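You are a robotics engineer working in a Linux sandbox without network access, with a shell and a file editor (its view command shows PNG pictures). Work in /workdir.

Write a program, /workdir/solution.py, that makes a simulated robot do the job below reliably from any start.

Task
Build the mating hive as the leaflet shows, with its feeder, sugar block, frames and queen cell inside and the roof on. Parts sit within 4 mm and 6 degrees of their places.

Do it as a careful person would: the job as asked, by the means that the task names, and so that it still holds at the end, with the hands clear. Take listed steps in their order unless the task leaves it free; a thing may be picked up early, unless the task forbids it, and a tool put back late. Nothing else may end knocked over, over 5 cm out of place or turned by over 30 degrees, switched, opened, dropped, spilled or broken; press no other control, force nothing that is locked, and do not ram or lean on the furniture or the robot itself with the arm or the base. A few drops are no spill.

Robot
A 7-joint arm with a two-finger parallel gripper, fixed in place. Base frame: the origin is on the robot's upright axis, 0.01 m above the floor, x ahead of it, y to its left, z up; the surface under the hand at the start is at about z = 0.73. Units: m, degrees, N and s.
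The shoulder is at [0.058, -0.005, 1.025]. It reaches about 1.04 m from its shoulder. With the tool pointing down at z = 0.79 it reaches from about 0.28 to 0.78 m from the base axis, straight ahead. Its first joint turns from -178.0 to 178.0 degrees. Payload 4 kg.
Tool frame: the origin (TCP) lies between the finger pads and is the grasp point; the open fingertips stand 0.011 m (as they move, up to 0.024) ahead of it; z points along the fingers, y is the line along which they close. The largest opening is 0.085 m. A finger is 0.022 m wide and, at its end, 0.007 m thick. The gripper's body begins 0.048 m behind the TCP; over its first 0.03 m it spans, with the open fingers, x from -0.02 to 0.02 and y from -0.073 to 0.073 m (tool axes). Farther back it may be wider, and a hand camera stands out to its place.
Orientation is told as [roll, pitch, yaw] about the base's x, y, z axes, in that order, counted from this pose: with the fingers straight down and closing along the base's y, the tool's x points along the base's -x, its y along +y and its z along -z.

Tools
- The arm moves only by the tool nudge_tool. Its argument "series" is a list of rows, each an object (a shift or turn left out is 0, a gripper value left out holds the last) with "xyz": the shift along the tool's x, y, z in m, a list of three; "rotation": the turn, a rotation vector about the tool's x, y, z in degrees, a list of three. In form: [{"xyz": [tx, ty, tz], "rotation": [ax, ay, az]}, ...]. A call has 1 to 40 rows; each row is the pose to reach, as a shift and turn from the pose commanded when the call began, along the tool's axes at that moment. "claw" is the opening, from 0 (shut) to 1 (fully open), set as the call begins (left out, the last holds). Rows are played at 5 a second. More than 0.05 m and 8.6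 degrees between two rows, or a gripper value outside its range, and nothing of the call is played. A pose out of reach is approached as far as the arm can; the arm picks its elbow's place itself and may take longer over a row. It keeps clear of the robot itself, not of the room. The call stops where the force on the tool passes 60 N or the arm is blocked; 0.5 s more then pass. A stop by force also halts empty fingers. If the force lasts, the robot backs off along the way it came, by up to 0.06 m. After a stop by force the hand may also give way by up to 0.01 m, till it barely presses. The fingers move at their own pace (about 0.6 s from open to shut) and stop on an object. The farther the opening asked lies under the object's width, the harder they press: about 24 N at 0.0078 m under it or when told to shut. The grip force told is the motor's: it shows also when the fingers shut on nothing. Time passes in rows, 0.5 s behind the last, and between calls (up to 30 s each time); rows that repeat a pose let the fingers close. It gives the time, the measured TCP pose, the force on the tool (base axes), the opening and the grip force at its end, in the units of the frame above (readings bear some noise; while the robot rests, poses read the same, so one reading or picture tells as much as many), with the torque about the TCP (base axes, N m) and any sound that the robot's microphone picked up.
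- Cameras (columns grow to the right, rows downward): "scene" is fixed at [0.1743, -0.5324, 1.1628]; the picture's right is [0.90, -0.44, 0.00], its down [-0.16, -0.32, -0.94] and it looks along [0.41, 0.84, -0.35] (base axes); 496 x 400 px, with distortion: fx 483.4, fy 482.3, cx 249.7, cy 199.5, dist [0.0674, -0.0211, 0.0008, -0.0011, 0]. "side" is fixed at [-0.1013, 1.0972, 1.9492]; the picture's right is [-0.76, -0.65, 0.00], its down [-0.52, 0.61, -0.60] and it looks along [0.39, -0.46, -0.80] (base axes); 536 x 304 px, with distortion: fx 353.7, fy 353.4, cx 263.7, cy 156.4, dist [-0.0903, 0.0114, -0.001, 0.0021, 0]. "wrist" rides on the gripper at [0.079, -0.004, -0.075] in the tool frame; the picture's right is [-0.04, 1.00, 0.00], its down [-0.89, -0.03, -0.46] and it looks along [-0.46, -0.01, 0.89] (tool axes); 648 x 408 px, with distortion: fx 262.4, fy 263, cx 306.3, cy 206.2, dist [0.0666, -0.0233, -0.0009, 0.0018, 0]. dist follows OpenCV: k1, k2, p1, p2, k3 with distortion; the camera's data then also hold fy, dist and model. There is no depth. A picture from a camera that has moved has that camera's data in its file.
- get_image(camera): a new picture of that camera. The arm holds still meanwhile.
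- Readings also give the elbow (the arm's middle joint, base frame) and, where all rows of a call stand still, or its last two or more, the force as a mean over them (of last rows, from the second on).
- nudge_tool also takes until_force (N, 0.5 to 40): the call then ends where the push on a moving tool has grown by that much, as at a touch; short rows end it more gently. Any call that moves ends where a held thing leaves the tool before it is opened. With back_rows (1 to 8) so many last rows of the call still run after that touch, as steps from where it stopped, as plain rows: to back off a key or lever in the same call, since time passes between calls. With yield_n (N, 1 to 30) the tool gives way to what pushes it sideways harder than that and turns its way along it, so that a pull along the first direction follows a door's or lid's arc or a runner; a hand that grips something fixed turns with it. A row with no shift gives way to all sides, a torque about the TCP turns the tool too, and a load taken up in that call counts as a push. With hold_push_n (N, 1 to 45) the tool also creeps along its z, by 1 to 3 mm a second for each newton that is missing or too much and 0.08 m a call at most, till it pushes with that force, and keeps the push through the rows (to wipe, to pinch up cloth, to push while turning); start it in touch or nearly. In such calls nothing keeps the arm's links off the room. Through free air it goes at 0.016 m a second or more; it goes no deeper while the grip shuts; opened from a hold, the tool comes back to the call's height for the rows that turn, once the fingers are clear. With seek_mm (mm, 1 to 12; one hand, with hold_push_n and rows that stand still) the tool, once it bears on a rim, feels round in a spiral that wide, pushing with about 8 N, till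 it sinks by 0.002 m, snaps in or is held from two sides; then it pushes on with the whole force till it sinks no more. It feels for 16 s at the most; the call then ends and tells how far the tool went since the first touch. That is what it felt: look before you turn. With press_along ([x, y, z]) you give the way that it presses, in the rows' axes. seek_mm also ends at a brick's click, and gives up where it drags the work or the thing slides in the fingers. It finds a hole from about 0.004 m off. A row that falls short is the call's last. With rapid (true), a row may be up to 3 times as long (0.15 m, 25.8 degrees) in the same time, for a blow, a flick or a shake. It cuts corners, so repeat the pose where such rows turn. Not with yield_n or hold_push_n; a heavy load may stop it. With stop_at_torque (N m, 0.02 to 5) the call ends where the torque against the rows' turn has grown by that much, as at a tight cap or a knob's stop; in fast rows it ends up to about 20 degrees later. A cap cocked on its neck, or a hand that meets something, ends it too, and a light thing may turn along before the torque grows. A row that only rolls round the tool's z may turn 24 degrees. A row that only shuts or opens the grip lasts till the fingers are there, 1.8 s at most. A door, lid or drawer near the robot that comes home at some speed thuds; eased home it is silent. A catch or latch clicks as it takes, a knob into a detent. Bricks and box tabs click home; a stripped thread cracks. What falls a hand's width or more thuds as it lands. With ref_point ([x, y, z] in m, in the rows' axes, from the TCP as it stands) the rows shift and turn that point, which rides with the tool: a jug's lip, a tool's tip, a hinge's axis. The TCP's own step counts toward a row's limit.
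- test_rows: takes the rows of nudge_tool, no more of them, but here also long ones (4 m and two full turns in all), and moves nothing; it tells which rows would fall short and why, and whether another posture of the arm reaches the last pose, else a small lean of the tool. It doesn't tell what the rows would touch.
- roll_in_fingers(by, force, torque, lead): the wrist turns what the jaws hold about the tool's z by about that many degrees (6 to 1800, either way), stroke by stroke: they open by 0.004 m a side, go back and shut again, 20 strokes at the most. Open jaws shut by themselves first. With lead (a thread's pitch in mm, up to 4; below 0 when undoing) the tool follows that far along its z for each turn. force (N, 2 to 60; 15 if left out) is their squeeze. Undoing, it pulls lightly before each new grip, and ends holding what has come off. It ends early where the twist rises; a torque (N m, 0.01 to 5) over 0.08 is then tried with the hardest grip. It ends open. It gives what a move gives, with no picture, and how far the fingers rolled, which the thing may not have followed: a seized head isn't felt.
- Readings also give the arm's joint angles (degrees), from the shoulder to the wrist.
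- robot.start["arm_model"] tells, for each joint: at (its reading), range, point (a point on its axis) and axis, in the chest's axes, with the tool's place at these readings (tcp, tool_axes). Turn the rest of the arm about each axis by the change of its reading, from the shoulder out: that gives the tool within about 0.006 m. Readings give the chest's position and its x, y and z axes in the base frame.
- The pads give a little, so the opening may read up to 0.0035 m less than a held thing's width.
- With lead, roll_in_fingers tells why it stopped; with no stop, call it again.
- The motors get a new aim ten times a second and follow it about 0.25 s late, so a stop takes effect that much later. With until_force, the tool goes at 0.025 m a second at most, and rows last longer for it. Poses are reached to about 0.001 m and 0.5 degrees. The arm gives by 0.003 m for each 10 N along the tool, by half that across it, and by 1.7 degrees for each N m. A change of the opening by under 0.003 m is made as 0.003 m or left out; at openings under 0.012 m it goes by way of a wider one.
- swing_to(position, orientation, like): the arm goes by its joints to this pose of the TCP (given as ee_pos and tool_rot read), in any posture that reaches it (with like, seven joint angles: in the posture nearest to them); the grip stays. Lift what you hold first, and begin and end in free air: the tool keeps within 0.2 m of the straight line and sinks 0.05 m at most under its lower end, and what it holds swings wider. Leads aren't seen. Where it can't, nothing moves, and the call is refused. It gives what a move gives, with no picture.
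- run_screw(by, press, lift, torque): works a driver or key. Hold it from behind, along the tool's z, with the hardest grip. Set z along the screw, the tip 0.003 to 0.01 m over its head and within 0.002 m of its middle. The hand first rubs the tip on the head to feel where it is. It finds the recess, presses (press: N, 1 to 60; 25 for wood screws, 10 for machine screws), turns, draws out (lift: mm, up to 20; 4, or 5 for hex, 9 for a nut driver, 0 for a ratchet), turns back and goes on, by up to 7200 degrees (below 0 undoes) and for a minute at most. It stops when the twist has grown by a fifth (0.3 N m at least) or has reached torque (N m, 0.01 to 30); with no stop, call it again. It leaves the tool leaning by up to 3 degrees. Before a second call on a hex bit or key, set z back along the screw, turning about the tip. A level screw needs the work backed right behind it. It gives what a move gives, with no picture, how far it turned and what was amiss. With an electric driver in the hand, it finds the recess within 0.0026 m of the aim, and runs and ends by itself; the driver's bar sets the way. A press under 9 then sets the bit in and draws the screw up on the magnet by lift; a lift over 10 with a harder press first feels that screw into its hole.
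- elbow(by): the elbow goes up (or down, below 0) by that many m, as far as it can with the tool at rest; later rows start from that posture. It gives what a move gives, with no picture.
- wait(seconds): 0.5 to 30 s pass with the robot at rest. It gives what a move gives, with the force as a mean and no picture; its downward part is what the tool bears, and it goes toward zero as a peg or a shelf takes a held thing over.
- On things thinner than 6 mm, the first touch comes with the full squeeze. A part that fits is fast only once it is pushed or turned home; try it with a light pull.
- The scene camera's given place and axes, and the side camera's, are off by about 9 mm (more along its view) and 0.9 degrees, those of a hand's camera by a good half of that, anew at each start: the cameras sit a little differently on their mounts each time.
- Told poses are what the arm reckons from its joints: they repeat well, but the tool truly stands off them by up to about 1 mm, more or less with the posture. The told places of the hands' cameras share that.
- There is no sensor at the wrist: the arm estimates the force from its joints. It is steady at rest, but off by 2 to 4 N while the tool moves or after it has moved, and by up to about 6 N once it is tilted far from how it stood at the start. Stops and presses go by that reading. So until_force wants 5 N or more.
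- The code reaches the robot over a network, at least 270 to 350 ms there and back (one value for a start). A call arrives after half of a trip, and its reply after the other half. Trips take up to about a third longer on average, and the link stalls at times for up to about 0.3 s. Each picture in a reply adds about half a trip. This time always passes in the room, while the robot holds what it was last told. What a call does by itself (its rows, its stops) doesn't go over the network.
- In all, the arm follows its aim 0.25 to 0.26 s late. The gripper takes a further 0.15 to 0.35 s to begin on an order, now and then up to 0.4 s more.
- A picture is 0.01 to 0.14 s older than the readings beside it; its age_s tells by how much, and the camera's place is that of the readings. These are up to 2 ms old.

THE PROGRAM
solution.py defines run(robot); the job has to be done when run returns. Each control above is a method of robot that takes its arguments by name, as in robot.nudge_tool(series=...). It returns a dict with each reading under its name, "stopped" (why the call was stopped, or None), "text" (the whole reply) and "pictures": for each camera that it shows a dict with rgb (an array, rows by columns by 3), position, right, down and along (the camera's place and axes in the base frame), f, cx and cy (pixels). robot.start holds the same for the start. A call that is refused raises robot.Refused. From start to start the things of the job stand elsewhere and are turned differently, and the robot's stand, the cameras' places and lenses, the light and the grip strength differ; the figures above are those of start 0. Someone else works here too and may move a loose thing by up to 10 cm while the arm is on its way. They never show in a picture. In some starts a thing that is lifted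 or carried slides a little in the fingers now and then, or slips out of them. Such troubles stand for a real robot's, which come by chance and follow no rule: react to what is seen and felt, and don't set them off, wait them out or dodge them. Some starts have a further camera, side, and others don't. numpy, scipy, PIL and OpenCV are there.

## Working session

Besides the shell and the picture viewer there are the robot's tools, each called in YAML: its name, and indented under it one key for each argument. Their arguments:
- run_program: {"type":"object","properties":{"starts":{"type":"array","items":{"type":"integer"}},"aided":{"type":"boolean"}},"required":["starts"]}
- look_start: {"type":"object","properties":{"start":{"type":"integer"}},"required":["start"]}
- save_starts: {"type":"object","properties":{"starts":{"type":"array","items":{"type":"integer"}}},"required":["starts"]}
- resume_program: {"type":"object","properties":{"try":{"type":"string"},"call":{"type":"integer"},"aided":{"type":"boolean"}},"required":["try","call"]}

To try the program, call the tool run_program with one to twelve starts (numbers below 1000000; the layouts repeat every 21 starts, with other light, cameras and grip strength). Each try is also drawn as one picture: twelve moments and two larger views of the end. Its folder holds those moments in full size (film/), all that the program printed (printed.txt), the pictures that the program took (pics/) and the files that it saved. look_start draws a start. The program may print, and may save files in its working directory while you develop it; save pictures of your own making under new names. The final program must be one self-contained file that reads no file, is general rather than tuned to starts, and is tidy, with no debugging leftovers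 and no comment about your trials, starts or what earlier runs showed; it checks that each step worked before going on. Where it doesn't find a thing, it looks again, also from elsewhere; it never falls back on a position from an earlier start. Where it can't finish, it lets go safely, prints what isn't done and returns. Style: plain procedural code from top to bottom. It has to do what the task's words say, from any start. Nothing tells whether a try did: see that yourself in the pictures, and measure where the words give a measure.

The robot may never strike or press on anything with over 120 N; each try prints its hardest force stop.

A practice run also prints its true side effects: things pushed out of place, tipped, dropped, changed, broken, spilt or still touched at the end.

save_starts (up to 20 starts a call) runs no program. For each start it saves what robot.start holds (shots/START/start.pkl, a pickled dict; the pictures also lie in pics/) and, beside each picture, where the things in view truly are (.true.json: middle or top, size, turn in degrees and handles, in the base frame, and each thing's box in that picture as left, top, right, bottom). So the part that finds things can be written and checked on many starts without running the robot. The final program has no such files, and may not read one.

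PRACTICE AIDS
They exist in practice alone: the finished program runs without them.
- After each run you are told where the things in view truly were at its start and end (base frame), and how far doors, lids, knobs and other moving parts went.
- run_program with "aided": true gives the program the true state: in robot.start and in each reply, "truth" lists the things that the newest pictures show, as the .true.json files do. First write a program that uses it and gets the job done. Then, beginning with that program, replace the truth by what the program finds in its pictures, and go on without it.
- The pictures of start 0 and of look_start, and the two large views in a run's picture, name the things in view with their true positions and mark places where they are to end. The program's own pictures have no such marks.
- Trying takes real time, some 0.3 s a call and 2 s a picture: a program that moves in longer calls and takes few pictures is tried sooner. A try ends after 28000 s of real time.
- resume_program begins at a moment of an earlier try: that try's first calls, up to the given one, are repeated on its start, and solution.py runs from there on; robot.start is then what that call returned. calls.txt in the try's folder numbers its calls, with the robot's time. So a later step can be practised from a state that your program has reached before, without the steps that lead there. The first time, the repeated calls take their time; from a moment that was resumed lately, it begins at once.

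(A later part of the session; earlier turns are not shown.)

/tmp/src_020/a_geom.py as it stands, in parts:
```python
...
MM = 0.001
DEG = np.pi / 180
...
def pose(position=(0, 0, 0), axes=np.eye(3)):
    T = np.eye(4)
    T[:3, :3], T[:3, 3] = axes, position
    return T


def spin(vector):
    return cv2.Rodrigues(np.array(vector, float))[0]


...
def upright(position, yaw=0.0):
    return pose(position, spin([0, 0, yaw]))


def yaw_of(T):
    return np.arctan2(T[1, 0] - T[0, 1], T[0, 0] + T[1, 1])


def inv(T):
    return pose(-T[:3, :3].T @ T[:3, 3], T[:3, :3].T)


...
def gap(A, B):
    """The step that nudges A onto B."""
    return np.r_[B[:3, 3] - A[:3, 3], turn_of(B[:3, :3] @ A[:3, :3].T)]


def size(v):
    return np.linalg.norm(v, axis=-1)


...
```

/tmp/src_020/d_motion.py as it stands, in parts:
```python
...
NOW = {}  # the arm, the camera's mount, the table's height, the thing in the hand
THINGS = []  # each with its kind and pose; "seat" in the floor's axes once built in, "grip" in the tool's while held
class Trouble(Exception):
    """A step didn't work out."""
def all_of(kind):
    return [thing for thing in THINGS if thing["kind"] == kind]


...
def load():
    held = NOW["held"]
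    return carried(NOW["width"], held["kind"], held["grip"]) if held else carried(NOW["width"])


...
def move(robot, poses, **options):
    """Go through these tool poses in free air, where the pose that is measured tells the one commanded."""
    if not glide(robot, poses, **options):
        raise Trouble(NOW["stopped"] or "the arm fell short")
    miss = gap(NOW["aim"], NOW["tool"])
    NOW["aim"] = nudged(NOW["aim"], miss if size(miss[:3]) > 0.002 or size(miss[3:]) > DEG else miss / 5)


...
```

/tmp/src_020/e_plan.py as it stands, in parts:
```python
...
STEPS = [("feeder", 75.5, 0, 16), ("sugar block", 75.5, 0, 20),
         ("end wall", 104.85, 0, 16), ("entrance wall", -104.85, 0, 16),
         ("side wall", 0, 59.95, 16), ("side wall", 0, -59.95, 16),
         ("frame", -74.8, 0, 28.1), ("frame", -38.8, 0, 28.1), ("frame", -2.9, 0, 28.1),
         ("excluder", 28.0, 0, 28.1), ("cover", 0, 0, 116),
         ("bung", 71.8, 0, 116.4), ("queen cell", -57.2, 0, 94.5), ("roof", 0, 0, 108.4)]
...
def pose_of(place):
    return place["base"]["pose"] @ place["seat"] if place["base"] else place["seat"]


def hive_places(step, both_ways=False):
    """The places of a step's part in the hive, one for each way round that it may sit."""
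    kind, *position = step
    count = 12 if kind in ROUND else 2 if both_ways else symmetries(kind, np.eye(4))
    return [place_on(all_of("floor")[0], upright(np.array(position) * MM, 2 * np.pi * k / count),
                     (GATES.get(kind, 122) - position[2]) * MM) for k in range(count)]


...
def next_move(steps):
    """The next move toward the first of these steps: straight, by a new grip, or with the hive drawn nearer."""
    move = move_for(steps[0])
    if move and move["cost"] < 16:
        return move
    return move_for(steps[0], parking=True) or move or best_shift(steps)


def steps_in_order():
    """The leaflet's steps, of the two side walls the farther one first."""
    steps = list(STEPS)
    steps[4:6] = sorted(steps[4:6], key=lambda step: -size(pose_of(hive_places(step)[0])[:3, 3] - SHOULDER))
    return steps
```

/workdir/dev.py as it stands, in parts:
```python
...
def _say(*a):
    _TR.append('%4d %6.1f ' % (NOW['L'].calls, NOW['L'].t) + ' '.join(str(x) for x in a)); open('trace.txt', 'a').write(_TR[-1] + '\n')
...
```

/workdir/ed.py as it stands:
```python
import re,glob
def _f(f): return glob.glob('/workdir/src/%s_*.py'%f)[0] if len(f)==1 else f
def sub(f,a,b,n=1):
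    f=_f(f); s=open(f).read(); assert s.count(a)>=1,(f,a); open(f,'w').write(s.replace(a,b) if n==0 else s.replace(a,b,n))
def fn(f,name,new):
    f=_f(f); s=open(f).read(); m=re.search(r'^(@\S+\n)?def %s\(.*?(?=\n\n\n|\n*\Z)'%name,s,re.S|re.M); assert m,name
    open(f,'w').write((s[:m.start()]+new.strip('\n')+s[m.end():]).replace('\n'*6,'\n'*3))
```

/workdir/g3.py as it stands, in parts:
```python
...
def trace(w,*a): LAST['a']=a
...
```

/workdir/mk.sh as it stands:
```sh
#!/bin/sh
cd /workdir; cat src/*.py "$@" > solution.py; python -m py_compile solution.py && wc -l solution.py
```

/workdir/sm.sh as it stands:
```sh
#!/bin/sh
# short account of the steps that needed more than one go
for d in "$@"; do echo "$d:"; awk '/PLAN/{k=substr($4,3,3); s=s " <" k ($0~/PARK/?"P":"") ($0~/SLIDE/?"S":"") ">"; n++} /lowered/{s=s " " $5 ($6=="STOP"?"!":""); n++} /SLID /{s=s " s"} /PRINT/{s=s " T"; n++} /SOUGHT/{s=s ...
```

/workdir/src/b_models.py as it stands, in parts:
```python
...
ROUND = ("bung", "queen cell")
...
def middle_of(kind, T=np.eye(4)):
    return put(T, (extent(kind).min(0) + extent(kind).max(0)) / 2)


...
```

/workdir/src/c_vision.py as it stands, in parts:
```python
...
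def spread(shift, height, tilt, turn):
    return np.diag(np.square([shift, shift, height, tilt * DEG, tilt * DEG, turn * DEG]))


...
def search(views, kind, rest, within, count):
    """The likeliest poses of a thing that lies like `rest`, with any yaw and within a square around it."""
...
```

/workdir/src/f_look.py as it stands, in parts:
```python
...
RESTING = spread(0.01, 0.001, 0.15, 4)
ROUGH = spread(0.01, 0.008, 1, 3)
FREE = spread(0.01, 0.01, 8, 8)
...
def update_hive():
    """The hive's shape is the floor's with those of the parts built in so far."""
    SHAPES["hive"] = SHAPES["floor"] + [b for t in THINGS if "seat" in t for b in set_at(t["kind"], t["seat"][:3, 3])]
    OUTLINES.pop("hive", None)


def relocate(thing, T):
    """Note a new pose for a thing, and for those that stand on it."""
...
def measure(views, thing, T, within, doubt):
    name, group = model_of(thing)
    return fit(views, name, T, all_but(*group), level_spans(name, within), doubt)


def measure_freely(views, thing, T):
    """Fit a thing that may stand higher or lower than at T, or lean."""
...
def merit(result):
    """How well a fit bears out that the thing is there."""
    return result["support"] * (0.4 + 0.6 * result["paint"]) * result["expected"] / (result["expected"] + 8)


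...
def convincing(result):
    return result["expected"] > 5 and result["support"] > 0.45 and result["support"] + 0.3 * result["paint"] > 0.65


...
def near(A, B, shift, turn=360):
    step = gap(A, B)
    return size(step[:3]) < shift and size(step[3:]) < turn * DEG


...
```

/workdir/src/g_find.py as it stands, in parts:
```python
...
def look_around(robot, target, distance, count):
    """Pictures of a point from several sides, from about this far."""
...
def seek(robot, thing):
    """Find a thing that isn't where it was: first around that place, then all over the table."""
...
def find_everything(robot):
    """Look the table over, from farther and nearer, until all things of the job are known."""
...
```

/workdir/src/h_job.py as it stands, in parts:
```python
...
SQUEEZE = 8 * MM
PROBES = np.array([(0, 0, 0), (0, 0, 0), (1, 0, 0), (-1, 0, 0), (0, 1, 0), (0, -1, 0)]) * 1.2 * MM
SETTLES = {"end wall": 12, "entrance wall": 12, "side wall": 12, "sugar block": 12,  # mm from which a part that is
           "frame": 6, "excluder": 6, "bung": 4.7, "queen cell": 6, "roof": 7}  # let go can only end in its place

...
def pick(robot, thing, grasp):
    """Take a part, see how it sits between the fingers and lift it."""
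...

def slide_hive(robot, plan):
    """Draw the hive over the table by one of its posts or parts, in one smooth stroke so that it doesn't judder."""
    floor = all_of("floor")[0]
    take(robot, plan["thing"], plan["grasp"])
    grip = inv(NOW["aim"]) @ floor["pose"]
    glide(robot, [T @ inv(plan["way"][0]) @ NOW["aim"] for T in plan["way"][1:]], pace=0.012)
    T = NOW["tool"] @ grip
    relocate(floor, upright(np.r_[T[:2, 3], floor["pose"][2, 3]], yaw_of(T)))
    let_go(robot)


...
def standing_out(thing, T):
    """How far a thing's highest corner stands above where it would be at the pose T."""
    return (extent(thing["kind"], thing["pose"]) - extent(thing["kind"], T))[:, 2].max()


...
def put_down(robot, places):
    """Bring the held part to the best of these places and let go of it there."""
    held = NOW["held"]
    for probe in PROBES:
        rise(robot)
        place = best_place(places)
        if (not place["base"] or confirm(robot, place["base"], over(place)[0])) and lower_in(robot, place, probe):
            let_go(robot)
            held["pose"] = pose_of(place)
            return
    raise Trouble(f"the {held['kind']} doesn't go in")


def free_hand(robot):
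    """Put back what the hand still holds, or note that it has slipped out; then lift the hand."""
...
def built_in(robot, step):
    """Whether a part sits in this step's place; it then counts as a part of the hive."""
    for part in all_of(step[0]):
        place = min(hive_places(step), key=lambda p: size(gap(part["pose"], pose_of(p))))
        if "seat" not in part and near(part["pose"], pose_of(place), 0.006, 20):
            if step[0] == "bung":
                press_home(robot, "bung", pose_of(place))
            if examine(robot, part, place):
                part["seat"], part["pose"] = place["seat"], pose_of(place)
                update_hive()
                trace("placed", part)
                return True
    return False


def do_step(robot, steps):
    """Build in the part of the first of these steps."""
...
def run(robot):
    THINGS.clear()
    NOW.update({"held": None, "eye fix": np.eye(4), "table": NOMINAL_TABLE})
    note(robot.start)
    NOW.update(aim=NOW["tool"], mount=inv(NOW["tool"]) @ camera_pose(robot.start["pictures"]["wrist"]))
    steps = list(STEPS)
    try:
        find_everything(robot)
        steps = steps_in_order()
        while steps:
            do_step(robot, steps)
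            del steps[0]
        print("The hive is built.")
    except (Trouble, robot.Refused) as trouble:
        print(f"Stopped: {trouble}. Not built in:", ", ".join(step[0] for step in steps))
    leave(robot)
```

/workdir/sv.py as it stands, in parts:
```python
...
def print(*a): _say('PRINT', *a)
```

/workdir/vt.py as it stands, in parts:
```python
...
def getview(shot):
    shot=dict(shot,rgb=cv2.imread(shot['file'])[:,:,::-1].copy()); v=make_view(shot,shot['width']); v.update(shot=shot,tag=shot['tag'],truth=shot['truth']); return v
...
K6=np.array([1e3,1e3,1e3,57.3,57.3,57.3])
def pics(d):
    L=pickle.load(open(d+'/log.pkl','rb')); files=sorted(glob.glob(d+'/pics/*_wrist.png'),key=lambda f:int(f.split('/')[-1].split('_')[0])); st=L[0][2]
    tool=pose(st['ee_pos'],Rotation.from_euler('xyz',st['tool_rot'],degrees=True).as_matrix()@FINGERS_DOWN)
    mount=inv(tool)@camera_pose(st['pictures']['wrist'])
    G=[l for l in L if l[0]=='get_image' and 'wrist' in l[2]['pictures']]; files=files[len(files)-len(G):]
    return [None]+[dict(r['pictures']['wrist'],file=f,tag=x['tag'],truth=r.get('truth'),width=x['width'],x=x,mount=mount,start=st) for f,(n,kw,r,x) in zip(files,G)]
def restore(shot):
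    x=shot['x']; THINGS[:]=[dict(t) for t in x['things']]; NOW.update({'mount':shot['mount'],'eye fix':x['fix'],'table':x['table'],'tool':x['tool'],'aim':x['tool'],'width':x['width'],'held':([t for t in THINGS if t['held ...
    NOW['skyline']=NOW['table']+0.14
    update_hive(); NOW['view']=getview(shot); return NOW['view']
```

```bash
cd /workdir && awk '$1>=380' runs/017_start78/trace.txt | grep -v "track\|  grip " | cut -c1-165 | head -60; python - <<'E'
import pickle,numpy as np
np.set_printoptions(precision=4,suppress=True,linewidth=200)
L=pickle.load(open('runs/017_start78/log.pkl','rb'))
for i in range(400,412):
    n,kw,r,x=L[i]
    if n!='get_image': print(i,len(kw.get('series',[])),{k:round(v,2) for k,v in kw.items() if k!='series'},r.get('ee_pos'),r.get('tool_rot'),r.get('wrist_force'),r['gripper_width'],(r.get('stopped') or '')[:20])
    else: print(i,[(t['name'],t['centre'],t['foot_top_z']) for t in r['truth'] if t['name'] in('inner cover','feed hole bung')])
r=[l for l in L if l[0]=='get_image'][-1][2]; print([(t['name'],t['centre'],t['foot_top_z'],t['tilt']) for t in r['truth'] if t['name'] in('inner cover','feed hole bung','hive roof','hive floor')])
E
```

```text
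 387  858.0   examine floor 0.84/310/0.69 [-0.6 -0.1 -0.2 -0.1 -0.1 -0.1] pic 121
 387  858.0   examine cover 0.94/430/1.00 [ 1.4 -0.2 -0.5 -0.0 -0.0  0.1] 0.94/430/1.00 [ 1.4 -0.2 -0.5 -0.1 -0.0  0.1] pic 121
 387  858.0 PLACED cover [1.7 0.0 0.8] tilt 0 z 0.116
 387  858.0 PLAN ('bung', 71.8, 0, 116.4) cost 4.4 width 33.8 tilt 10  q [ 13.2  52.8  16.6  40.4  12.3  84.6 -65.8]
 390  866.2   confirm bung 0.83/57/1.00 [ 0.2 -0.6  0.2  0.0  0.0 -0.0] pic 122
 395  880.0  closed 33.7 of 33.8 F [-1.7  0.1 -0.8]
 396  880.0   gripped bung 0.62/93/1.00 [-0.3  0.4 -0.0 -0.1 -0.1 -0.0] pic 124
 399  888.2   confirm floor 0.79/436/0.41 [ 0.5 -0.2 -0.3  0.0  0.3  0.0] pic 125
 402  892.6   guide cover 0.92/173/1.00 [ 0.2 -0.1 -0.5  0.0 -0.1  0.0] pic 126
 402  892.6  aim [-0.1  0.2  0.0 -0.1  0.0  0.0] arm [-0.3 -0.1 -0.9  0.0  0.3 -0.2] F [-1.2  0.9 -2.3]
 405  897.5  lowered, left 5.1 free [ 0.1  0.5  5.0  0.2  0.0 -0.2] arm [ 0.2  0.4  3.1  0.2  0.2 -0.2] F [-1.2 -1.6  1.8]
 407  899.4  lowered, left 4.8 free [ 0.3  0.6  4.6  0.4 -0.3 -0.2] arm [ 0.5  0.4  5.7  0.3  0.0 -0.2] F [-2.7 -1.7  5.2]
 411  906.4   confirm floor 0.69/508/0.70 [ 2.6 -0.5  1.1 -0.4 -0.2  0.0] pic 129
 414  910.8   guide cover 0.64/205/1.00 [-0.0  0.1  0.0 -0.0 -0.0 -0.0] pic 130
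 414  910.8  aim [-0.0  0.1  0.3  0.1  0.0 -0.0] arm [-0.0  0.3 -0.6  0.2 -0.1  0.3] F [-1.1 -1.0 -0.1]
 416  915.8 met False [-0.0  0.0  6.7] [-1.1 -0.2 -0.2]
 417  915.8  lowered, left 6.9 STOP [ 1.1  0.3  6.7  0.3 -0.4  0.3] arm [ 0.9  0.0 -0.0  0.3 -0.4  0.3] F [-1.1 -0.2 -0.2]
 421  922.8   confirm floor 0.74/429/0.38 [ 1.0  0.6  1.7  0.1 -0.3  0.1] pic 132
 424  927.1   guide cover 0.85/170/0.95 [ 0.0  0.2  0.3 -0.0  0.0 -0.2] pic 133
 424  927.1  aim [-0.2 -0.4  0.3  0.2  0.1 -0.0] arm [-0.1  0.4 -0.2 -0.2  0.2 -0.1] F [ 0.1  1.9 -0.9]
 427  932.1  lowered, left 4.3 free [ 1.5 -0.4  4.2 -0.3 -0.1 -0.1] arm [ 0.5  0.4  3.2 -0.3 -0.1 -0.1] F [-2.3  1.0  3.9]
 429  934.3  lowered, left 4.3 free [ 1.4 -0.0  4.2 -0.2 -0.1 -0.1] arm [ 0.5  0.6  6.0 -0.2 -0.2 -0.1] F [-3.9  1.1  7.1]
 435  952.3 pressed [0.3 0.1 1.6] [-2.5  0.5  1.0] stopped in row 35: the force o
 438  963.6 pressed [-0.4  0.1  1.0] [-11.7  -0.2  35.4] 
 445  978.7   examine floor 0.62/554/0.60 [ 1.0 -1.5 -0.2 -0.1 -0.3 -0.3] pic 137
 445  978.7   examine bung 0.93/121/1.00 [ 0.6 -0.2  0.2  0.1 -0.0 -0.2] 0.93/115/1.00 [ 0.8  0.3  0.1  2.2 -0.4 -4.0] pic 137
 445  978.7 PLACED bung [-0.1 -0.4  0.8] tilt 2 z 0.12
 445  978.7 PLAN ('queen cell', -57.2, 0, 94.5) cost 2.4 width 21.0 tilt 10  q [-32.5  33.0  -7.2  95.8 -55.2  39.3 115.9]
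 449  989.1   confirm queen cell 0.79/37/1.00 [-0.5  0.3 -0.0  0.0  0.0  0.1] pic 138
 454 1003.7  closed 20.7 of 21.0 F [ 0.6 -0.2  0.3]
 455 1003.7   gripped queen cell 0.67/61/0.92 [-0.3 -0.3 -0.1 -0.0 -0.1 -0.0] pic 140
 458 1012.7   confirm floor 0.77/510/0.74 [-0.1  0.6  0.2  0.2 -0.2  0.0] pic 141
 461 1017.2   guide cover 0.85/230/0.99 [ 0.2 -0.1  0.6 -0.0 -0.0  0.1] pic 142
 461 1017.2  aim [ 0.4  0.2  0.0  0.1 -0.1 -0.0] arm [ 0.0 -0.2 -0.2  0.2  0.0  0.3] F [-0.9  0.1  0.2]
 464 1023.3  lowered, left 14.8 free [ 0.0  0.4 14.8  0.1  0.2 -0.2] arm [-0.0 -0.2 -0.6  0.1  0.1 -0.2] F [-1.7  0.9  0.5]
 466 1027.5  lowered, left 5.9 STOP [ 0.3 -0.2  5.8 -0.3  0.2 -0.3] arm [ 0.1 -0.4 -0.0 -0.4  0.0 -0.3] F [-2.0  0.5  0.3]
 474 1043.5   examine floor 0.75/788/0.69 [ 0.4 -0.4 -0.7 -0.1 -0.3 -0.1] pic 146
 474 1043.5   examine queen cell 0.94/50/1.00 [ 1.1  1.0 -0.8 -0.0 -0.0 -0.0] 0.89/56/1.00 [ 1.8 -0.6 -1.3 -2.2 -1.2 -2.7] pic 146
 474 1043.5 PLACED queen cell [ 0.4  0.9 -0.0] tilt 2 z 0.095
 474 1043.5 PLAN ('roof', 0, 0, 108.4) cost 16.1 width 20.2 tilt 20 PARK q [ 14.1  55.4  35.2  40.5  -3.3  83.5 -59.8]
 477 1049.8   confirm roof 0.98/205/0.99 [ 0.6  0.3  1.3 -0.0 -0.0  0.0] pic 147
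 482 1064.3  closed 20.1 of 20.2 F [-0.8  0.7  0.1]
 483 1064.3   gripped roof 0.97/170/0.99 [-0.1  0.1 -0.2 -0.1  0.1  0.1] pic 149
 488 1083.6  aim [ 0.2  0.1 -0.1  0.0 -0.0 -0.0] arm [-0.3  0.1 -0.6  0.1  0.0 -0.1] F [-1.4  0.1 -4.8]
 491 1089.2  lowered, left 0.6 free [-0.1  0.0  0.4  0.0  0.1 -0.1] arm [-0.2  0.0 -0.6  0.0  0.1 -0.1] F [-0.9  0.1 -5.3]
 493 1091.3  lowered, left 0.4 free [-0.0 -0.5  0.1  0.1  0.1 -0.0] arm [-0.1 -0.5  2.1  0.0  0.1 -0.1] F [-2.0  1.6 -0.6]
 495 1097.7 PLAN ('roof', 0, 0, 108.4) cost 2.0 width 79.0 tilt 10  q [ -29.6   59.2   27.1   37.6   -4.0   91.4 -104.7]
 498 1103.6   confirm roof 0.99/225/1.00 [ 0.6 -0.0  0.7  0.0 -0.0 -0.1] pic 153
 503 1116.6  closed 79.9 of 79.0 F [-2.9 -0.8  0.3]
 504 1116.6   gripped roof 0.85/220/1.00 [ 0.4  0.2 -0.3 -0.0  0.1  0.1] pic 155
 507 1125.7   confirm floor 0.66/147/0.97 [ 0.3 -0.2  0.1 -0.0 -0.0 -0.1] pic 156
 510 1130.6  aim [ 0.1  0.2 -0.0 -0.0  0.0 -0.0] arm [ 0.1 -0.0  0.3 -0.2  0.0  0.0] F [-0.5 -0.1 -2.9]
 518 1144.0  lowered, left 10.6 free [-2.5 -1.2  9.2 -0.1  0.6  0.2] arm [-1.8 -1.1  1.5 -0.1  0.6  0.2] F [-0.9 -3.5 -3.0]
 520 1147.1  lowered, left 2.6 free [-2.6 -1.2  1.1 -0.3  0.5  0.2] arm [-2.0 -0.9  3.1 -0.3  0.5  0.2] F [-1.0 -2.7 -1.3]
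 528 1163.4   examine floor 0.98/60/0.03 [-0.2  6.8 -0.0  0.1 -0.0  0.0] pic 161
 528 1163.4   examine roof 0.97/454/1.00 [-2.3 -0.2  0.4 -0.0 -0.1  0.3] 0.97/454/1.00 [-2.4 -0.2  0.4 -0.0 -0.1  0.3] pic 161
 528 1163.4 PLACED roof [-3.2 -0.2 -3.4] tilt 2 z 0.107
 528 1163.4 PRINT The hive is built.
400 1 {} [0.7573, -0.0496, 0.9258] [-0.2, 9.6, -157.1] [-1.4, 1.9, -1.6] 0.0337 
401 8 {'until_force': 8} [0.7573, -0.0493, 0.8968] [-0.2, 9.6, -157.1] [-1.2, 0.9, -2.3] 0.0337 
402 [('inner cover', [0.752, -0.119, 0.859], [0.848, 0.87]), ('feed hole bung', [0.76, -0.048, 0.876], [0.866, 0.886])]
403 6 {'until_force': 7} [0.7578, -0.049, 0.8888] [-0.2, 9.7, -157.1] [-0.6, -0.4, -2.4] 0.0337 
404 6 {'until_force': 7} [0.7582, -0.049, 0.8833] [-0.2, 9.7, -157.1] [-1.2, -1.6, 1.8] 0.0337 
405 [('inner cover', [0.752, -0.119, 0.859], [0.848, 0.87]), ('feed hole bung', [0.761, -0.048, 0.862], [0.851, 0.872])]
406 2 {'until_force': 7} [0.7584, -0.0491, 0.8829] [-0.1, 9.9, -157.1] [-2.7, -1.7, 5.2] 0.0337 
407 [('inner cover', [0.752, -0.119, 0.859], [0.847, 0.87]), ('feed hole bung', [0.761, -0.048, 0.861], [0.851, 0.871])]
408 4 {} [0.7577, -0.0487, 0.8903] [-0.1, 9.7, -157.1] [-0.4, -1.7, -2.8] 0.0337 
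409 5 {} [0.7575, -0.0489, 0.9262] [0.2, 9.8, -157.0] [-1.9, 2.1, -2.0] 0.0337 
410 6 {} [0.758, -0.0477, 0.9258] [0.0, 9.4, 173.3] [-2.3, -0.5, -1.0] 0.0337 
411 [('inner cover', [0.752, -0.119, 0.862], [0.848, 0.876]), ('feed hole bung', [0.76, -0.048, 0.904], [0.894, 0.914])]
[('hive floor', [0.75, -0.136, 0.793], [0.732, 0.854], 0), ('inner cover', [0.753, -0.118, 0.862], [0.847, 0.876], 2), ('feed hole bung', [0.762, -0.046, 0.862], [0.852, 0.873], 2), ('hive roof', [0.753, -0.12, 0.875], [0.839, 0.911], 2)]
```

```bash
cd /workdir && cat > fin.py <<'E'
import pickle,numpy as np,sys
NOM={'hive feeder':[(75.5,0,45)],'sugar block':[(75.5,0,56)],'end wall':[(104.85,0,66)],'entrance wall':[(-104.85,0,66)],'notched hive wall':[(0,59.95,66),(0,-59.95,66)],'comb frame':[(-75.2,0,72),(-39.2,0,72),(-3.3,0,72)],'queen excluder':[(28,0,72)],'inner cover':[(0,0,127)],'feed hole bung':[(71.8,0,126)],'queen cell':[(-57.2,0,115.3)],'hive roof':[(0,0,140.7)]}
for d in sys.argv[1:]:
    L=pickle.load(open(d+'/log.pkl','rb')); last={}
    for i,(n,kw,r,x) in enumerate(L):
        if n=='get_image' and r.get('truth'):
            F=[t for t in r['truth'] if t['name']=='hive floor']
            if not F: continue
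            f=F[0]; a=np.radians(f['yaw']); R=np.array([[np.cos(a),np.sin(a),0],[-np.sin(a),np.cos(a),0],[0,0,1]])
            for t in r['truth']:
                if t['name'] in NOM:
                    p=R@(np.array(t['centre'])-f['centre'])*1e3-[15.75,0,-61]
                    for k,q in enumerate(NOM[t['name']]):
                        if np.linalg.norm(p-q)<15: last[t['name'],k]=(*(p-q),t['tilt'])
    sl=open(d+'/trace.txt').read().count('SLIDE')
    bad=' '.join('%s(%.0f,%.0f,%.0f;%d)'%(k[0].split()[-1] if 'sugar' not in k[0] else 'SUGAR',*v) for k,v in last.items() if np.linalg.norm(v[:3])>2.8 or abs(v[2])>1.6 or v[3]>1)
    if bad or len(last)<14: print(d[5:],len(last),'S%d'%sl if sl else '',bad)
E
python fin.py runs/01[3457]* runs/020*; python - <<'E'
import glob,re
for f in sorted(glob.glob('/workdir/runs/01[457]*/trace.txt')+glob.glob('/workdir/runs/020*/trace.txt')):
    s=open(f).read()
    m=re.search(r"PLAN \('bung'.*?PLACED bung",s,re.S)
    if m: print(f.split('/')[-2][9:],' '.join(a+b[:1].replace('f','')+(' p'+c.split()[-1] if c else '') for a,b,c in re.findall(r'left ([\d.-]+) (\w+)|pressed \[([^\]]*)\]',m[0])),end=' | ')
E
```

```text
013_start46 14  roof(3,-13,6;6)
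014_start49 14  SUGAR(-1,-3,-0;0)
014_start53 14 S2 SUGAR(-3,3,-0;0)
015_start56 14  SUGAR(-2,2,-1;0)
015_start58 5  
015_start59 0  
017_start78 14  cover(2,-1,3;2) bung(3,-1,4;2) cell(4,0,1;2) roof(0,-1,2;2)
017_start82 13  cover(-1,-1,2;1) bung(-1,-2,2;2) cell(6,-0,2;2)
020_start95 14 S3 SUGAR(-2,5,-0;0)
020_start98 0  
44 2.4 2.4  p-0.8 | 47 3.4 3.3  p-0.6 | 48 4.3 3.7  p-0.8 | 49 4.1 4.2  p-1.2 | 50 3.6S 3.6S  p-0.8 | 51 3.7 2.9  p-0.8 | 52 3.2 3.3  p-0.7 | 53 3.9S 3.6S  p-0.9 | 54 3.4 3.3  p-0.1 | 55 3.1 2.9  p-1.4 | 56 1.8 1.8  p-0.7 | 57 2.5 2.5  p0.0 | 60 4.0S 3.1S  p0.3 | 61 3.3 3.5  p-1.0 | 62 3.0 2.9  p-1.0 | 63 1.9 1.7  p-2.1 | 64 4.1 3.8  p-0.7 | 65 3.8 2.5  p-0.2 | 66 2.6 2.3  p-0.5 | 75 3.8 3.4  p-1.1 | 76 2.7 1.7  p-1.5 | 77 2.6 1.6  p-0.9 | 78 5.1 4.8 6.9S 4.3 4.3  p1.6  p1.0 | 79 3.0 3.0  p-0.6 | 80 3.7 3.5  p-0.3 | 81 3.9 3.7  p0.8 | 82 3.5 3.5  p-1.0 | 83 3.7 3.7  p3.6  p3.6 2.1 2.0  p-0.6 | 84 3.5 3.5  p-0.1 | 85 3.0 2.7  p-0.9 | 86 2.0 1.7  p-0.6 | 100 2.5 2.1  p-0.9 | 103 2.8 2.9  p-0.7 | 104 4.9 2.8  p-0.9 | 107 4.0 4.0  p-0.4 | 109 5.1S 5.1S 4.2 3.8  p-0.2 | 111 2.9 3.5  p-0.2 | 115 2.6 2.6  p-1.5 | 89 4.1 3.8  p-0.5 | 91 3.1 3.0  p-0.7 | 92 3.5 3.4  p-0.8 | 95 3.2 2.5  p-0.9 | 
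```

```bash
cd /workdir && python - <<'E'
import pickle,numpy as np,re
for d in ('017_start83','020_start109'):
    L=pickle.load(open('runs/%s/log.pkl'%d,'rb')); s=open('runs/%s/trace.txt'%d).read()
    m=re.search(r"PLAN \('bung'.*?PLACED bung",s,re.S)[0]; a=int(re.search(r'(\d+) +[\d.]+ +aim',m)[1]); b=int(m.split('\n')[-1].split()[0])
    for i in range(a,min(b,a+26)):
        n,kw,r,x=L[i]
        if kw.get('until_force',0)>20: print(i,len(kw.get('series',[])),kw['until_force'],r.get('tool_rot'),r.get('wrist_force'),(r.get('stopped') or '')[:20])
        elif n=='get_image':
            T={t['name']:t for t in r['truth']}; f=T['inner cover']; q=T['feed hole bung']; a=np.radians(f['yaw']); R=np.array([[np.cos(a),np.sin(a),0],[-np.sin(a),np.cos(a),0],[0,0,1]])
            print(d,i,(R@(np.array(q['centre'])-f['centre'])*1e3).round(1),q['tilt'],f['tilt'])
E
```

```text
017_start83 389 [73.7 -0.8 20. ] 0 0
017_start83 392 [74.7 -0.5  5. ] 0 0
017_start83 394 [74.7 -0.5  5. ] 0 0
400 37 30 [0.0, 0.3, 148.7] [1.0, 1.0, 4.3] stopped in row 28: t
403 37 40 [0.2, 0.4, 148.7] [0.0, 3.3, 4.5] stopped in row 35: t
017_start83 407 [74.7 -0.5  2. ] 19 0
017_start83 410 [74.7 -0.5  2. ] 19 0
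017_start83 413 [74.7 -0.5  2. ] 19 0
020_start109 362 [71.6 -1.  17. ] 0 0
020_start109 365 [72.8  0.9  3. ] 0 0
020_start109 367 [72.7 -0.1  3. ] 0 0
020_start109 371 [70.7  0.2 45. ] 0 0
020_start109 374 [70.6 -0.8 17. ] 0 0
020_start109 377 [71.7  0.   3. ] 0 0
020_start109 379 [71.7  0.   3. ] 0 0
385 37 30 [0.1, 0.4, 173.0] [-1.4, 0.1, 3.1] stopped in row 31: t
```

```bash
cd /workdir && cat > q6.py <<'E'
from vt import *
import vt,re,collections; vt.trace=lambda *a:None
from multiprocessing import Pool
def one(d):
    P=pics(d); out=[]
    for k in re.findall(r'examine floor .* pic (\d+)',open(d+'/trace.txt').read()):
        k=int(k)
        if k+1>=len(P): continue
        restore(P[k+1]); v=getview(P[k]); NOW['held']=None
        for t in THINGS:
            if 'seat' in t:
                r=measure([v],t,t['pose'],0.004,RESTING); out.append((t['kind'],d[-3:],k,r['support'],r['expected'],size(gap(t['pose'],r['pose'])[:3])*1e3))
    return out
if __name__=='__main__':
    R=sum(Pool(2).map(one,sys.argv[1:]),[]); pickle.dump(R,open('/tmp/q6.pkl','wb'))
    for kind in sorted({r[0] for r in R}):
        A=np.array([r[3:] for r in R if r[0]==kind and r[4]>40])
        if len(A): print(kind,len(A),'of',sum(r[0]==kind for r in R),'sup',np.percentile(A[:,0],[0,2,10,50]),'off',np.percentile(A[:,2],[50,90,98,100]))
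    P=pics('runs/017_start78')
    for ks in ((120,121),(136,137),(145,146)):
        restore(P[ks[1]+1]); V=[getview(P[k]) for k in ks]; c=all_of('cover')[0]; f=all_of('floor')[0]; seat=c.pop('seat'); update_hive()
        h=measure(V,f,f['pose'],0.004,RESTING); relocate(f,h['pose']); T=f['pose']@seat
        a=measure(V,c,T,0.003,spread(0.003,0.0007,0.3,2)); b=measure_freely(V,c,T)
        print(ks,'%.2f'%merit(h),*[('%.2f'%merit(r),gap(T,r['pose'])*K6,round(standing_out(dict(c,pose=r['pose']),T)*1e3,1)) for r in (a,b)])
E
python q6.py runs/020_start1* runs/020_start9[125] runs/017_start7[5-8]
```

```text
bung 19 of 28 sup [0.81 0.81 0.82 0.91] off [0.63 1.4  1.65 1.68]
cover 42 of 42 sup [0.67 0.74 0.8  0.88] off [0.68 1.45 1.78 2.44]
end wall 31 of 155 sup [0.77 0.79 0.82 0.93] off [0.65 1.2  1.44 1.66]
entrance wall 60 of 141 sup [0.62 0.64 0.73 0.88] off [0.81 1.18 1.3  1.34]
excluder 14 of 56 sup [0.7  0.71 0.75 0.88] off [0.73 1.03 1.62 1.81]
feeder 115 of 183 sup [0.47 0.58 0.64 0.76] off [0.96 2.06 2.74 3.6 ]
frame 126 of 252 sup [0.54 0.57 0.64 0.82] off [0.81 1.35 2.05 2.18]
queen cell 2 of 14 sup [0.87 0.87 0.88 0.91] off [0.46 0.51 0.52 0.52]
side wall 174 of 239 sup [0.59 0.66 0.72 0.86] off [0.81 1.35 2.32 8.14]
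sugar block 17 of 169 sup [0.94 0.94 0.96 0.98] off [0.9  1.24 2.   2.32]
(120, 121) 0.67 ('0.92', array([ 0.44,  1.4 , -0.47, -0.04, -0.01,  0.08]), np.float64(-0.4)) ('0.92', array([ 0.44,  1.41, -0.48, -0.05, -0.02,  0.08]), np.float64(-0.4))
(136, 137) 0.48 ('0.88', array([-0.32,  0.25, -0.63,  0.73, -0.55,  0.04]), np.float64(1.4)) ('0.90', array([-0.35,  0.12, -0.72,  0.94, -0.77,  0.09]), np.float64(2.0))
(145, 146) 0.51 ('0.89', array([-0.12, -0.79,  1.05,  0.16, -0.27,  0.37]), np.float64(1.7)) ('0.89', array([-0.13, -0.82,  1.06,  0.19, -0.33,  0.38]), np.float64(1.8))
```

```bash
cd /workdir && cat > q7.py <<'E'
from vt import *
import vt,re,collections; vt.trace=lambda *a:None
from multiprocessing import Pool
def one(d):
    P=pics(d); out=[]
    for k in re.findall(r'examine (?:cover|bung|queen cell) .* pic (\d+)',open(d+'/trace.txt').read()):
        k=int(k)
        if k+1>=len(P): continue
        restore(P[k+1]); V=[getview(P[j]) for j in (k-1,k)]; c=all_of('cover')[0]; f=all_of('floor')[0]
        if 'seat' not in c: continue
        seat=c.pop('seat'); update_hive()
        relocate(f,upright(np.r_[f['pose'][:2,3],NOW['table']],yaw_of(f['pose'])))
        h=measure(V,f,f['pose'],0.004,spread(0.01,0.0001,0.01,4)); relocate(f,h['pose']); T=f['pose']@seat
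        b=measure_freely(V,c,T)
        out.append((standing_out(dict(c,pose=b['pose']),T)*1e3,np.degrees(np.arccos(b['pose'][2,2])),merit(h),d[-3:],k))
    return out
if __name__=='__main__':
    R=sorted(sum(Pool(2).map(one,sys.argv[1:]),[]))[::-1]
    for r in R[:8]: print('%.1f %.2f %.2f %s %d'%r)
    A=np.array([r[:3] for r in R]); print(len(A),np.percentile(A,[0,5,50,95],axis=0).T, np.sort(A[:,1])[-6:])
E
python q7.py runs/020_start* runs/017_start*
```

```text
6.4 1.71 0.48 t78 137
6.2 1.74 0.44 t78 146
1.7 0.96 0.64 t92 118
1.4 0.60 0.58 104 116
1.1 0.60 0.58 104 134
0.9 0.47 0.61 111 131
0.8 0.42 0.71 t84 118
0.8 0.74 0.69 t92 109
70 [[-0.5  -0.31  0.18  1.25]
 [ 0.05  0.08  0.25  0.7 ]
 [ 0.44  0.54  0.63  0.72]] [0.63 0.64 0.74 0.96 1.71 1.74]
```

```bash
cd /workdir && cat > q7.py <<'E'
from vt import *
import vt,re,collections; vt.trace=lambda *a:None
from multiprocessing import Pool
def one(d):
    P=pics(d); out=[]
    for kind,k in re.findall(r'examine ([a-z ]+) \d.* pic (\d+)',open(d+'/trace.txt').read()):
      k=int(k)
      if kind=='floor': continue
      for what in [kind]+['cover']*(kind in ROUND):
        restore(P[k]); old=[tuple(t['seat'][:3,3]) for t in THINGS if 'seat' in t]
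        restore(P[min(k+1,len(P)-1)]); V=[getview(P[j]) for j in (k-1,k)]; f=all_of('floor')[0]
        if what=='roof': all_of('roof')[0]['seat']=min(hive_places(STEPS[-1]),key=lambda p:size(gap(all_of('roof')[0]['pose'],pose_of(p))))['seat']
        c=[t for t in all_of(what) if 'seat' in t and (what!=kind or tuple(t['seat'][:3,3]) not in old)]
        if not c: continue
        c=c[0]; seat=c.pop('seat'); update_hive()
        relocate(f,upright(np.r_[f['pose'][:2,3],NOW['table']],yaw_of(f['pose'])))
        h=measure(V,f,f['pose'],0.004,spread(0.01,0.0002,0.02,4))
        if convincing(h) and h['expected']>80: relocate(f,h['pose'])
        T=f['pose']@seat
        a=measure(V,c,T,0.003,spread(0.003,0.0007,0.3,2)); b=measure_freely(V,c,T); r=b if merit(b)>merit(a)+0.12 else a
        out.append((what,standing_out(dict(c,pose=r['pose']),T)*1e3,size(middle_of(what,r['pose'])-middle_of(what,T))*1e3,r['support'],r is b,d[-3:],k))
    return out
if __name__=='__main__':
    R=sum(Pool(2).map(one,sys.argv[1:]),[])
    for r in R:
        if r[1]>2.2 or r[2]>3 or r[3]<0.55: print('%s up %.1f off %.1f sup %.2f %d %s %d'%r)
    for kind in sorted({r[0] for r in R}):
        A=np.array([r[1:4] for r in R if r[0]==kind]); print(kind,len(A),*np.percentile(A,[0,50,100],axis=0).T)
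E
python q7.py runs/020_start* runs/017_start*
```

```text
bung up 3.0 off 3.5 sup 0.93 0 t78 137
cover up 5.4 off 4.1 sup 0.88 0 t78 137
cover up 5.8 off 3.0 sup 0.91 0 t78 146
roof up 7.0 off 6.9 sup 0.97 1 t78 161
bung 23 [-1.39 -1.1   2.96] [0.69 1.41 3.53] [0.84 0.89 0.95]
cover 70 [-0.53  0.05  5.81] [0.1  0.74 4.15] [0.74 0.87 0.96]
end wall 23 [-0.88 -0.17  0.69] [0.38 0.69 1.36] [0.79 0.91 0.99]
entrance wall 23 [-0.76  0.11  0.85] [0.48 0.87 1.35] [0.74 0.88 0.99]
excluder 23 [-0.86 -0.25  0.42] [0.24 0.86 1.29] [0.7  0.86 0.99]
feeder 23 [-0.17  0.45  1.04] [0.34 0.87 1.6 ] [0.79 0.9  0.96]
frame 69 [-0.68  0.07  0.91] [0.13 0.78 1.6 ] [0.59 0.83 1.  ]
queen cell 23 [-1.5  -0.66 -0.28] [0.55 1.09 1.62] [0.75 0.9  0.97]
roof 22 [0.06 0.56 7.  ] [0.1  1.   6.92] [0.89 0.94 0.98]
side wall 46 [-1.08 -0.    1.03] [0.22 0.86 1.95] [0.78 0.9  0.96]
sugar block 23 [-0.4   0.22  0.69] [0.42 0.94 2.14] [0.9  0.98 0.99]
```

```bash
cd /workdir && python - <<'E'
from ed import *
sub('h','"bung": 4.7','"bung": 6.2')
sub('h','''def slide_hive(robot''','''def levelled(T):
    """The pose of a thing that stands squarely on the table under T."""
    return upright(np.r_[T[:2, 3], NOW["table"]], yaw_of(T))


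def slide_hive(robot''')
sub('h','''    T = NOW["tool"] @ grip
    relocate(floor, upright(np.r_[T[:2, 3], floor["pose"][2, 3]], yaw_of(T)))
''','''    relocate(floor, levelled(NOW["tool"] @ grip))
''')
fn('h','examine','''def sits_at(part, T):
    """Whether a part is down in the place T."""
    middle = pose(middle_of(part["kind"]))
    off = gap(middle, inv(T) @ part["pose"] @ middle)
    turn = off[3:5] if part["kind"] in ROUND else off[3:]
    return size(off[:3]) < 4 * MM and size(turn) < 6 * DEG and standing_out(part, T) < 3.2 * MM


def check_hive(views):
    """Measure where the hive stands, and make sure that no part built in earlier has been knocked out of its place."""
    floor = all_of("floor")[0]
    hive = measure(views, floor, levelled(floor["pose"]), 0.004, spread(0.003, 0.0002, 0.02, 2))
    trace("examine", floor, hive)
    relocate(floor, levelled((hive if convincing(hive) and hive["expected"] > 80 else floor)["pose"]))
    for part in [t for t in THINGS if "seat" in t and "wall" not in t["kind"]]:
        result = dict(part, **measure(views, part, part["pose"], 0.003, SEATED))
        if result["expected"] > 100 and not (result["support"] > 0.4 and sits_at(result, part["pose"])):
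            trace("neighbour", part, result)
            del part["seat"], part["step"]
            update_hive()
            raise Trouble(f"the {part['kind']} seems to be out of its place")


def examine(robot, part, place):
    """Measure from two sides how a part sits in the hive; True if it is in this place."""
    views = look_around(robot, middle_of(part["kind"], part["pose"]), 0.24, 2)
    check_hive(views)
    seated, askew = measure(views, part, pose_of(place), 0.003, SEATED), measure_freely(views, part, pose_of(place))
    trace("examine", dict(part, pose=pose_of(place)), seated, askew)
    result = askew if merit(askew) > merit(seated) + 0.12 else seated
    if convincing(result):
        part["pose"] = result["pose"]
    else:
        seek(robot, part)
    return sits_at(part, pose_of(place))
''')
sub('f','''ROUGH = spread''','''SEATED = spread(0.003, 0.0007, 0.3, 2)
ROUGH = spread''')
sub('h','pose_of(place), 0.006, 20):','pose_of(place), 0.009, 20):')
sub('h','''part["seat"], part["pose"] = place["seat"], pose_of(place)''','''part.update(step=step, seat=place["seat"], pose=pose_of(place))''')
fn('h','do_step','''def work_on(robot, steps):
    """Make the next move for the first of these steps, unless it turns out to be done; False if there is no move."""
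    step = steps[0]
    free_hand(robot)
    for thing in all_of("floor") + all_of(step[0]):
        if "lost" in thing:
            seek(robot, thing)
    if built_in(robot, step):
        return True
    plan = next_move(steps)
    trace("plan", step, plan)
    if plan is None:
        for thing in all_of(step[0]):
            thing.update({} if "seat" in thing else dict(lost=True))
    elif "way" in plan:
        slide_hive(robot, plan)
    else:
        pick(robot, plan["thing"], plan["grasp"])
        put_down(robot, [plan["place"]] if plan["parking"] else hive_places(step))
    return plan is not None


def undone(steps):
    return [step for step in steps if not any(thing.get("step") == step for thing in THINGS)]


def build(robot):
    """Work through the leaflet's steps, with several tries at each."""
    order = steps_in_order()
    patience = dict.fromkeys(order, 18)
    while steps := undone(order):
        if patience[steps[0]] <= 0:
            raise Trouble(f"found no way to build in the {steps[0][0]}")
        try:
            patience[steps[0]] -= 1 if work_on(robot, steps) else 9
        except (Trouble, robot.Refused) as trouble:
            patience[steps[0]] -= 1
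            print(f"{steps[0][0]}: {trouble}; trying again")
''')
sub('h','''    steps = list(STEPS)
    try:
        find_everything(robot)
        steps = steps_in_order()
        while steps:
            do_step(robot, steps)
            del steps[0]
''','''    try:
        find_everything(robot)
        build(robot)
''')
sub('h','for step in steps))\n    leave','for step in undone(STEPS)))\n    leave')
E
cat > q7.py <<'E'
from vt import *
import vt,re,collections; vt.trace=lambda *a:None
from multiprocessing import Pool
def one(d):
    P=pics(d); out=[]
    for k in re.findall(r'examine floor .* pic (\d+)',open(d+'/trace.txt').read()):
        k=int(k); restore(P[k]); V=[getview(P[j]) for j in (k-1,k)]
        for t in THINGS: t['step']=1
        M=vt.measure; LOG=[]
        def m(views,t,*a): r=M(views,t,*a); LOG.append((t['kind'],r['support'],r['expected'],size(middle_of(t['kind'],r['pose'])-middle_of(t['kind'],t['pose']))*1e3,standing_out(dict(t,**r),t['pose'])*1e3)); return r
        vt.measure=m
        try: check_hive(V)
        except Trouble as e: print(d,k,e,np.round(LOG[-1][1:],2))
        vt.measure=M; out+=LOG[1:]
    return out
if __name__=='__main__':
    R=sum(Pool(2).map(one,sys.argv[1:]),[])
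    for kind in sorted({r[0] for r in R}):
        A=np.array([r[1:] for r in R if r[0]==kind]); B=A[A[:,1]>50]; print(kind,len(A),len(B),(A[:,1]>100).sum(),*np.percentile(B,[0,50,100],axis=0).T[[0,2,3]] if len(B) else '')
E
python q7.py runs/020_start* runs/017_start* runs/015_start*
```

```text
runs/017_start78 137 the cover seems to be out of its place [  0.87 366.58   2.69   5.47]
runs/017_start78 146 the cover seems to be out of its place [  0.92 371.34   2.87   5.76]
bung 64 27 3 [0.67 0.91 0.95] [0.67 1.24 1.81] [-1.58 -0.87  0.08]
cover 99 67 67 [0.67 0.86 0.94] [0.08 0.56 2.87] [-0.82  0.01  5.76]
excluder 130 0 0
feeder 432 296 239 [0.45 0.74 0.91] [0.14 0.91 3.33] [-1.1   0.05  2.15]
frame 588 198 198 [0.52 0.79 0.96] [0.06 0.84 2.81] [-1.15 -0.07  1.81]
queen cell 32 0 0
sugar block 398 192 3 [0.52 0.98 0.99] [0.11 0.93 5.26] [-1.29 -0.11  1.37]
```

```bash
cd /workdir && python - <<'E'
from ed import *
sub('h','''        if result["expected"] > 100 and not (result["support"] > 0.4 and sits_at(result, part["pose"])):''','''        if result["expected"] > 50 and (result["support"] < 0.33 or standing_out(result, part["pose"]) > 3.5 * MM):''')
E
cat > sv.py <<'E'


def build(robot): return
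def print(*a): _say('PRINT', *a)
E
grep -n "hold_push\|do_step" src/*.py p1.py; ./sm.sh runs/017* runs/015* | grep -v ":$" | grep "!" | cut -c1-150
```

```text
src/d_motion.py:158:    NOW["aim"] = poses[-1] if arrived and "hold_push_n" not in options else NOW["tool"]
  427  <que> 15.6 7.2! 14.9 -0.3
  445  <bun> 5.1 4.8 6.9! 4.3 4.3
  416  <que> 15.9 7.1! 15.0 -0.3
  449  <roo> s 22.9! 7.8 2.1!
  434  <que> 15.1 7.8! 15.6 0.0
  252  <fra> 76.5 9.3! 76.5 1.3
  449  <que> 15.3 8.2! 15.6 7.9! 15.4 -0.2
  439  <que> 15.0 9.0! 15.4 9.1! 15.6 0.6
  449  <que> 15.4 8.2! 16.1 0.3
  394  <sid> 98.8! s 94.2! s 97.3 s 98.1 s 95.4 s 98.6 T 9.8 1.2 <sid> 93.7 92.7 s 92.5 91.8 s 101.5! 88.8 -1.3
  226  <sid> s 91.5 s 90.6! 88.3 -1.2
  435  <que> 15.7 8.4! 14.4 8.5! 15.4 0.8
```

```bash
cd /workdir && python - <<'E'
from ed import *
sub('d','''poses[-1] if arrived and "hold_push_n" not in options else''','''poses[-1] if arrived else''')
import pickle,numpy as np,re,glob
np.set_printoptions(precision=1,suppress=True,floatmode='fixed')
for kind,name,x0 in (('queen cell','queen cell',-57.2),('bung','feed hole bung',71.8)):
  A=[]
  for d in sorted(glob.glob('runs/01[457]*')+glob.glob('runs/020*')):
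    s=open(d+'/trace.txt').read(); m=re.search(r"PLAN \('%s'.*?PLACED %s"%(kind,kind),s,re.S)
    if not m: continue
    L=pickle.load(open(d+'/log.pkl','rb')); low=re.findall(r'(\d+) +[\d.]+ +lowered, left ([\d.-]+) (\w+)',m[0]); o=[]
    for (i,a,b),(j,c,e) in zip(low[::2],low[1::2]):
        n,kw,r,x=L[int(i)]; T={t['name']:t for t in r['truth']}
        if name not in T: continue
        f=T['inner cover']; q=T[name]; y=np.radians(T['hive floor']['yaw']); fl=[t for t in x['things'] if t['kind']=='floor'][0]['pose']
        off=(np.array(q['centre'])-f['centre'])*1e3-x0*fl[:3,0]; tool=x['tool']; ex=np.r_[tool[:2,0],0]; ex/=np.linalg.norm(ex); ey=np.cross([0,0,1],ex)
        o.append((off@ex,off@ey,float(c),np.degrees(np.arcsin(tool[2,0]))))
    A+=o[:1]
    if len(o)>1 and kind!='bung': print(d[-3:],*np.array(o))
  A=np.array(A); print(kind,len(A),A.mean(0),A.std(0),np.corrcoef(A[:,0],A[:,3])[0,1])
E
```

```text
t53 [-0.3 -0.2  7.7 -4.9] [-0.4 -0.3  7.2 -4.9] [-1.0  0.5  7.6 -4.4] [ 0.2 -1.1  0.1 -5.0]
t56 [-1.2 -0.1  8.2 -0.2] [-0.1  0.9  7.9  0.2] [-0.3 -1.3 -0.2  0.2]
t57 [-0.2 -0.2  9.0  9.9] [-1.2 -0.3  9.1  9.5] [ 0.7 -0.1  0.6  9.5]
t62 [-1.8 -0.8  8.2  5.3] [-1.5 -0.6  0.3  5.0]
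t66 [-0.6 -0.4  8.4 -0.4] [-1.3 -0.6  8.5 -0.5] [ 0.8 -0.0  0.8 -0.4]
t76 [-1.0  0.6  7.2 -0.1] [-0.6  1.1 -0.3  0.1]
t80 [-0.3 -0.1  7.1 -4.5] [ 0.1 -1.0 -0.3 -4.5]
t86 [-0.3  0.6  7.8  0.1] [-0.3  0.6  0.0  0.1]
100 [-0.2  0.7  6.9 19.6] [-0.2 -0.3 -1.5 19.5]
103 [ 0.4 -0.5  7.0 10.1] [ 0.6 -0.2  6.1 10.1] [ 1.6  0.3  6.5 10.1] [-0.5 -0.7  6.0 10.0] [ 0.8  2.0 -1.9 10.0]
t92 [-0.9  1.0  8.1  0.5] [-1.5  0.7  8.4  0.3] [-0.8  1.0  7.2  0.2] [-0.2 -1.9  7.6  0.2] [-1.6  0.2  7.2 -0.1] [ 0.6 -0.7 -0.1  0.2]
queen cell 42 [-0.4  0.0  1.8  4.9] [0.6 0.6 3.8 6.2] 0.2390145905481181
bung 42 [0.0 0.0 3.1 1.4] [0.8 0.7 0.8 3.2] 0.158177935958082
```

```bash
cd /workdir && python - <<'E'
from ed import *
sub('h','''PROBES = np.array([(0, 0, 0), (0, 0, 0), (1, 0, 0), (-1, 0, 0), (0, 1, 0), (0, -1, 0)]) * 1.2 * MM
''','''PROBES = [spin([0, 0, 2.4 * k]) @ [0.4 * MM * k ** 0.5, 0, 0] for k in range(12)]  # a spiral of aims, try by try
''')
sub('h','''    for probe in PROBES:
''','''    for probe in PROBES if held["kind"] in ROUND else PROBES[::2]:
''')
sub('h','''            held["pose"] = pose_of(place)
            return
''','''            held["pose"] = pose_of(place)
            return
        places = [p for p in places if p["base"] or not near(pose_of(p), pose_of(place), 0.06)] or places
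''')
E
./mk.sh dev.py; cp -r src /tmp/src_025
```

```text
2000 solution.py
```

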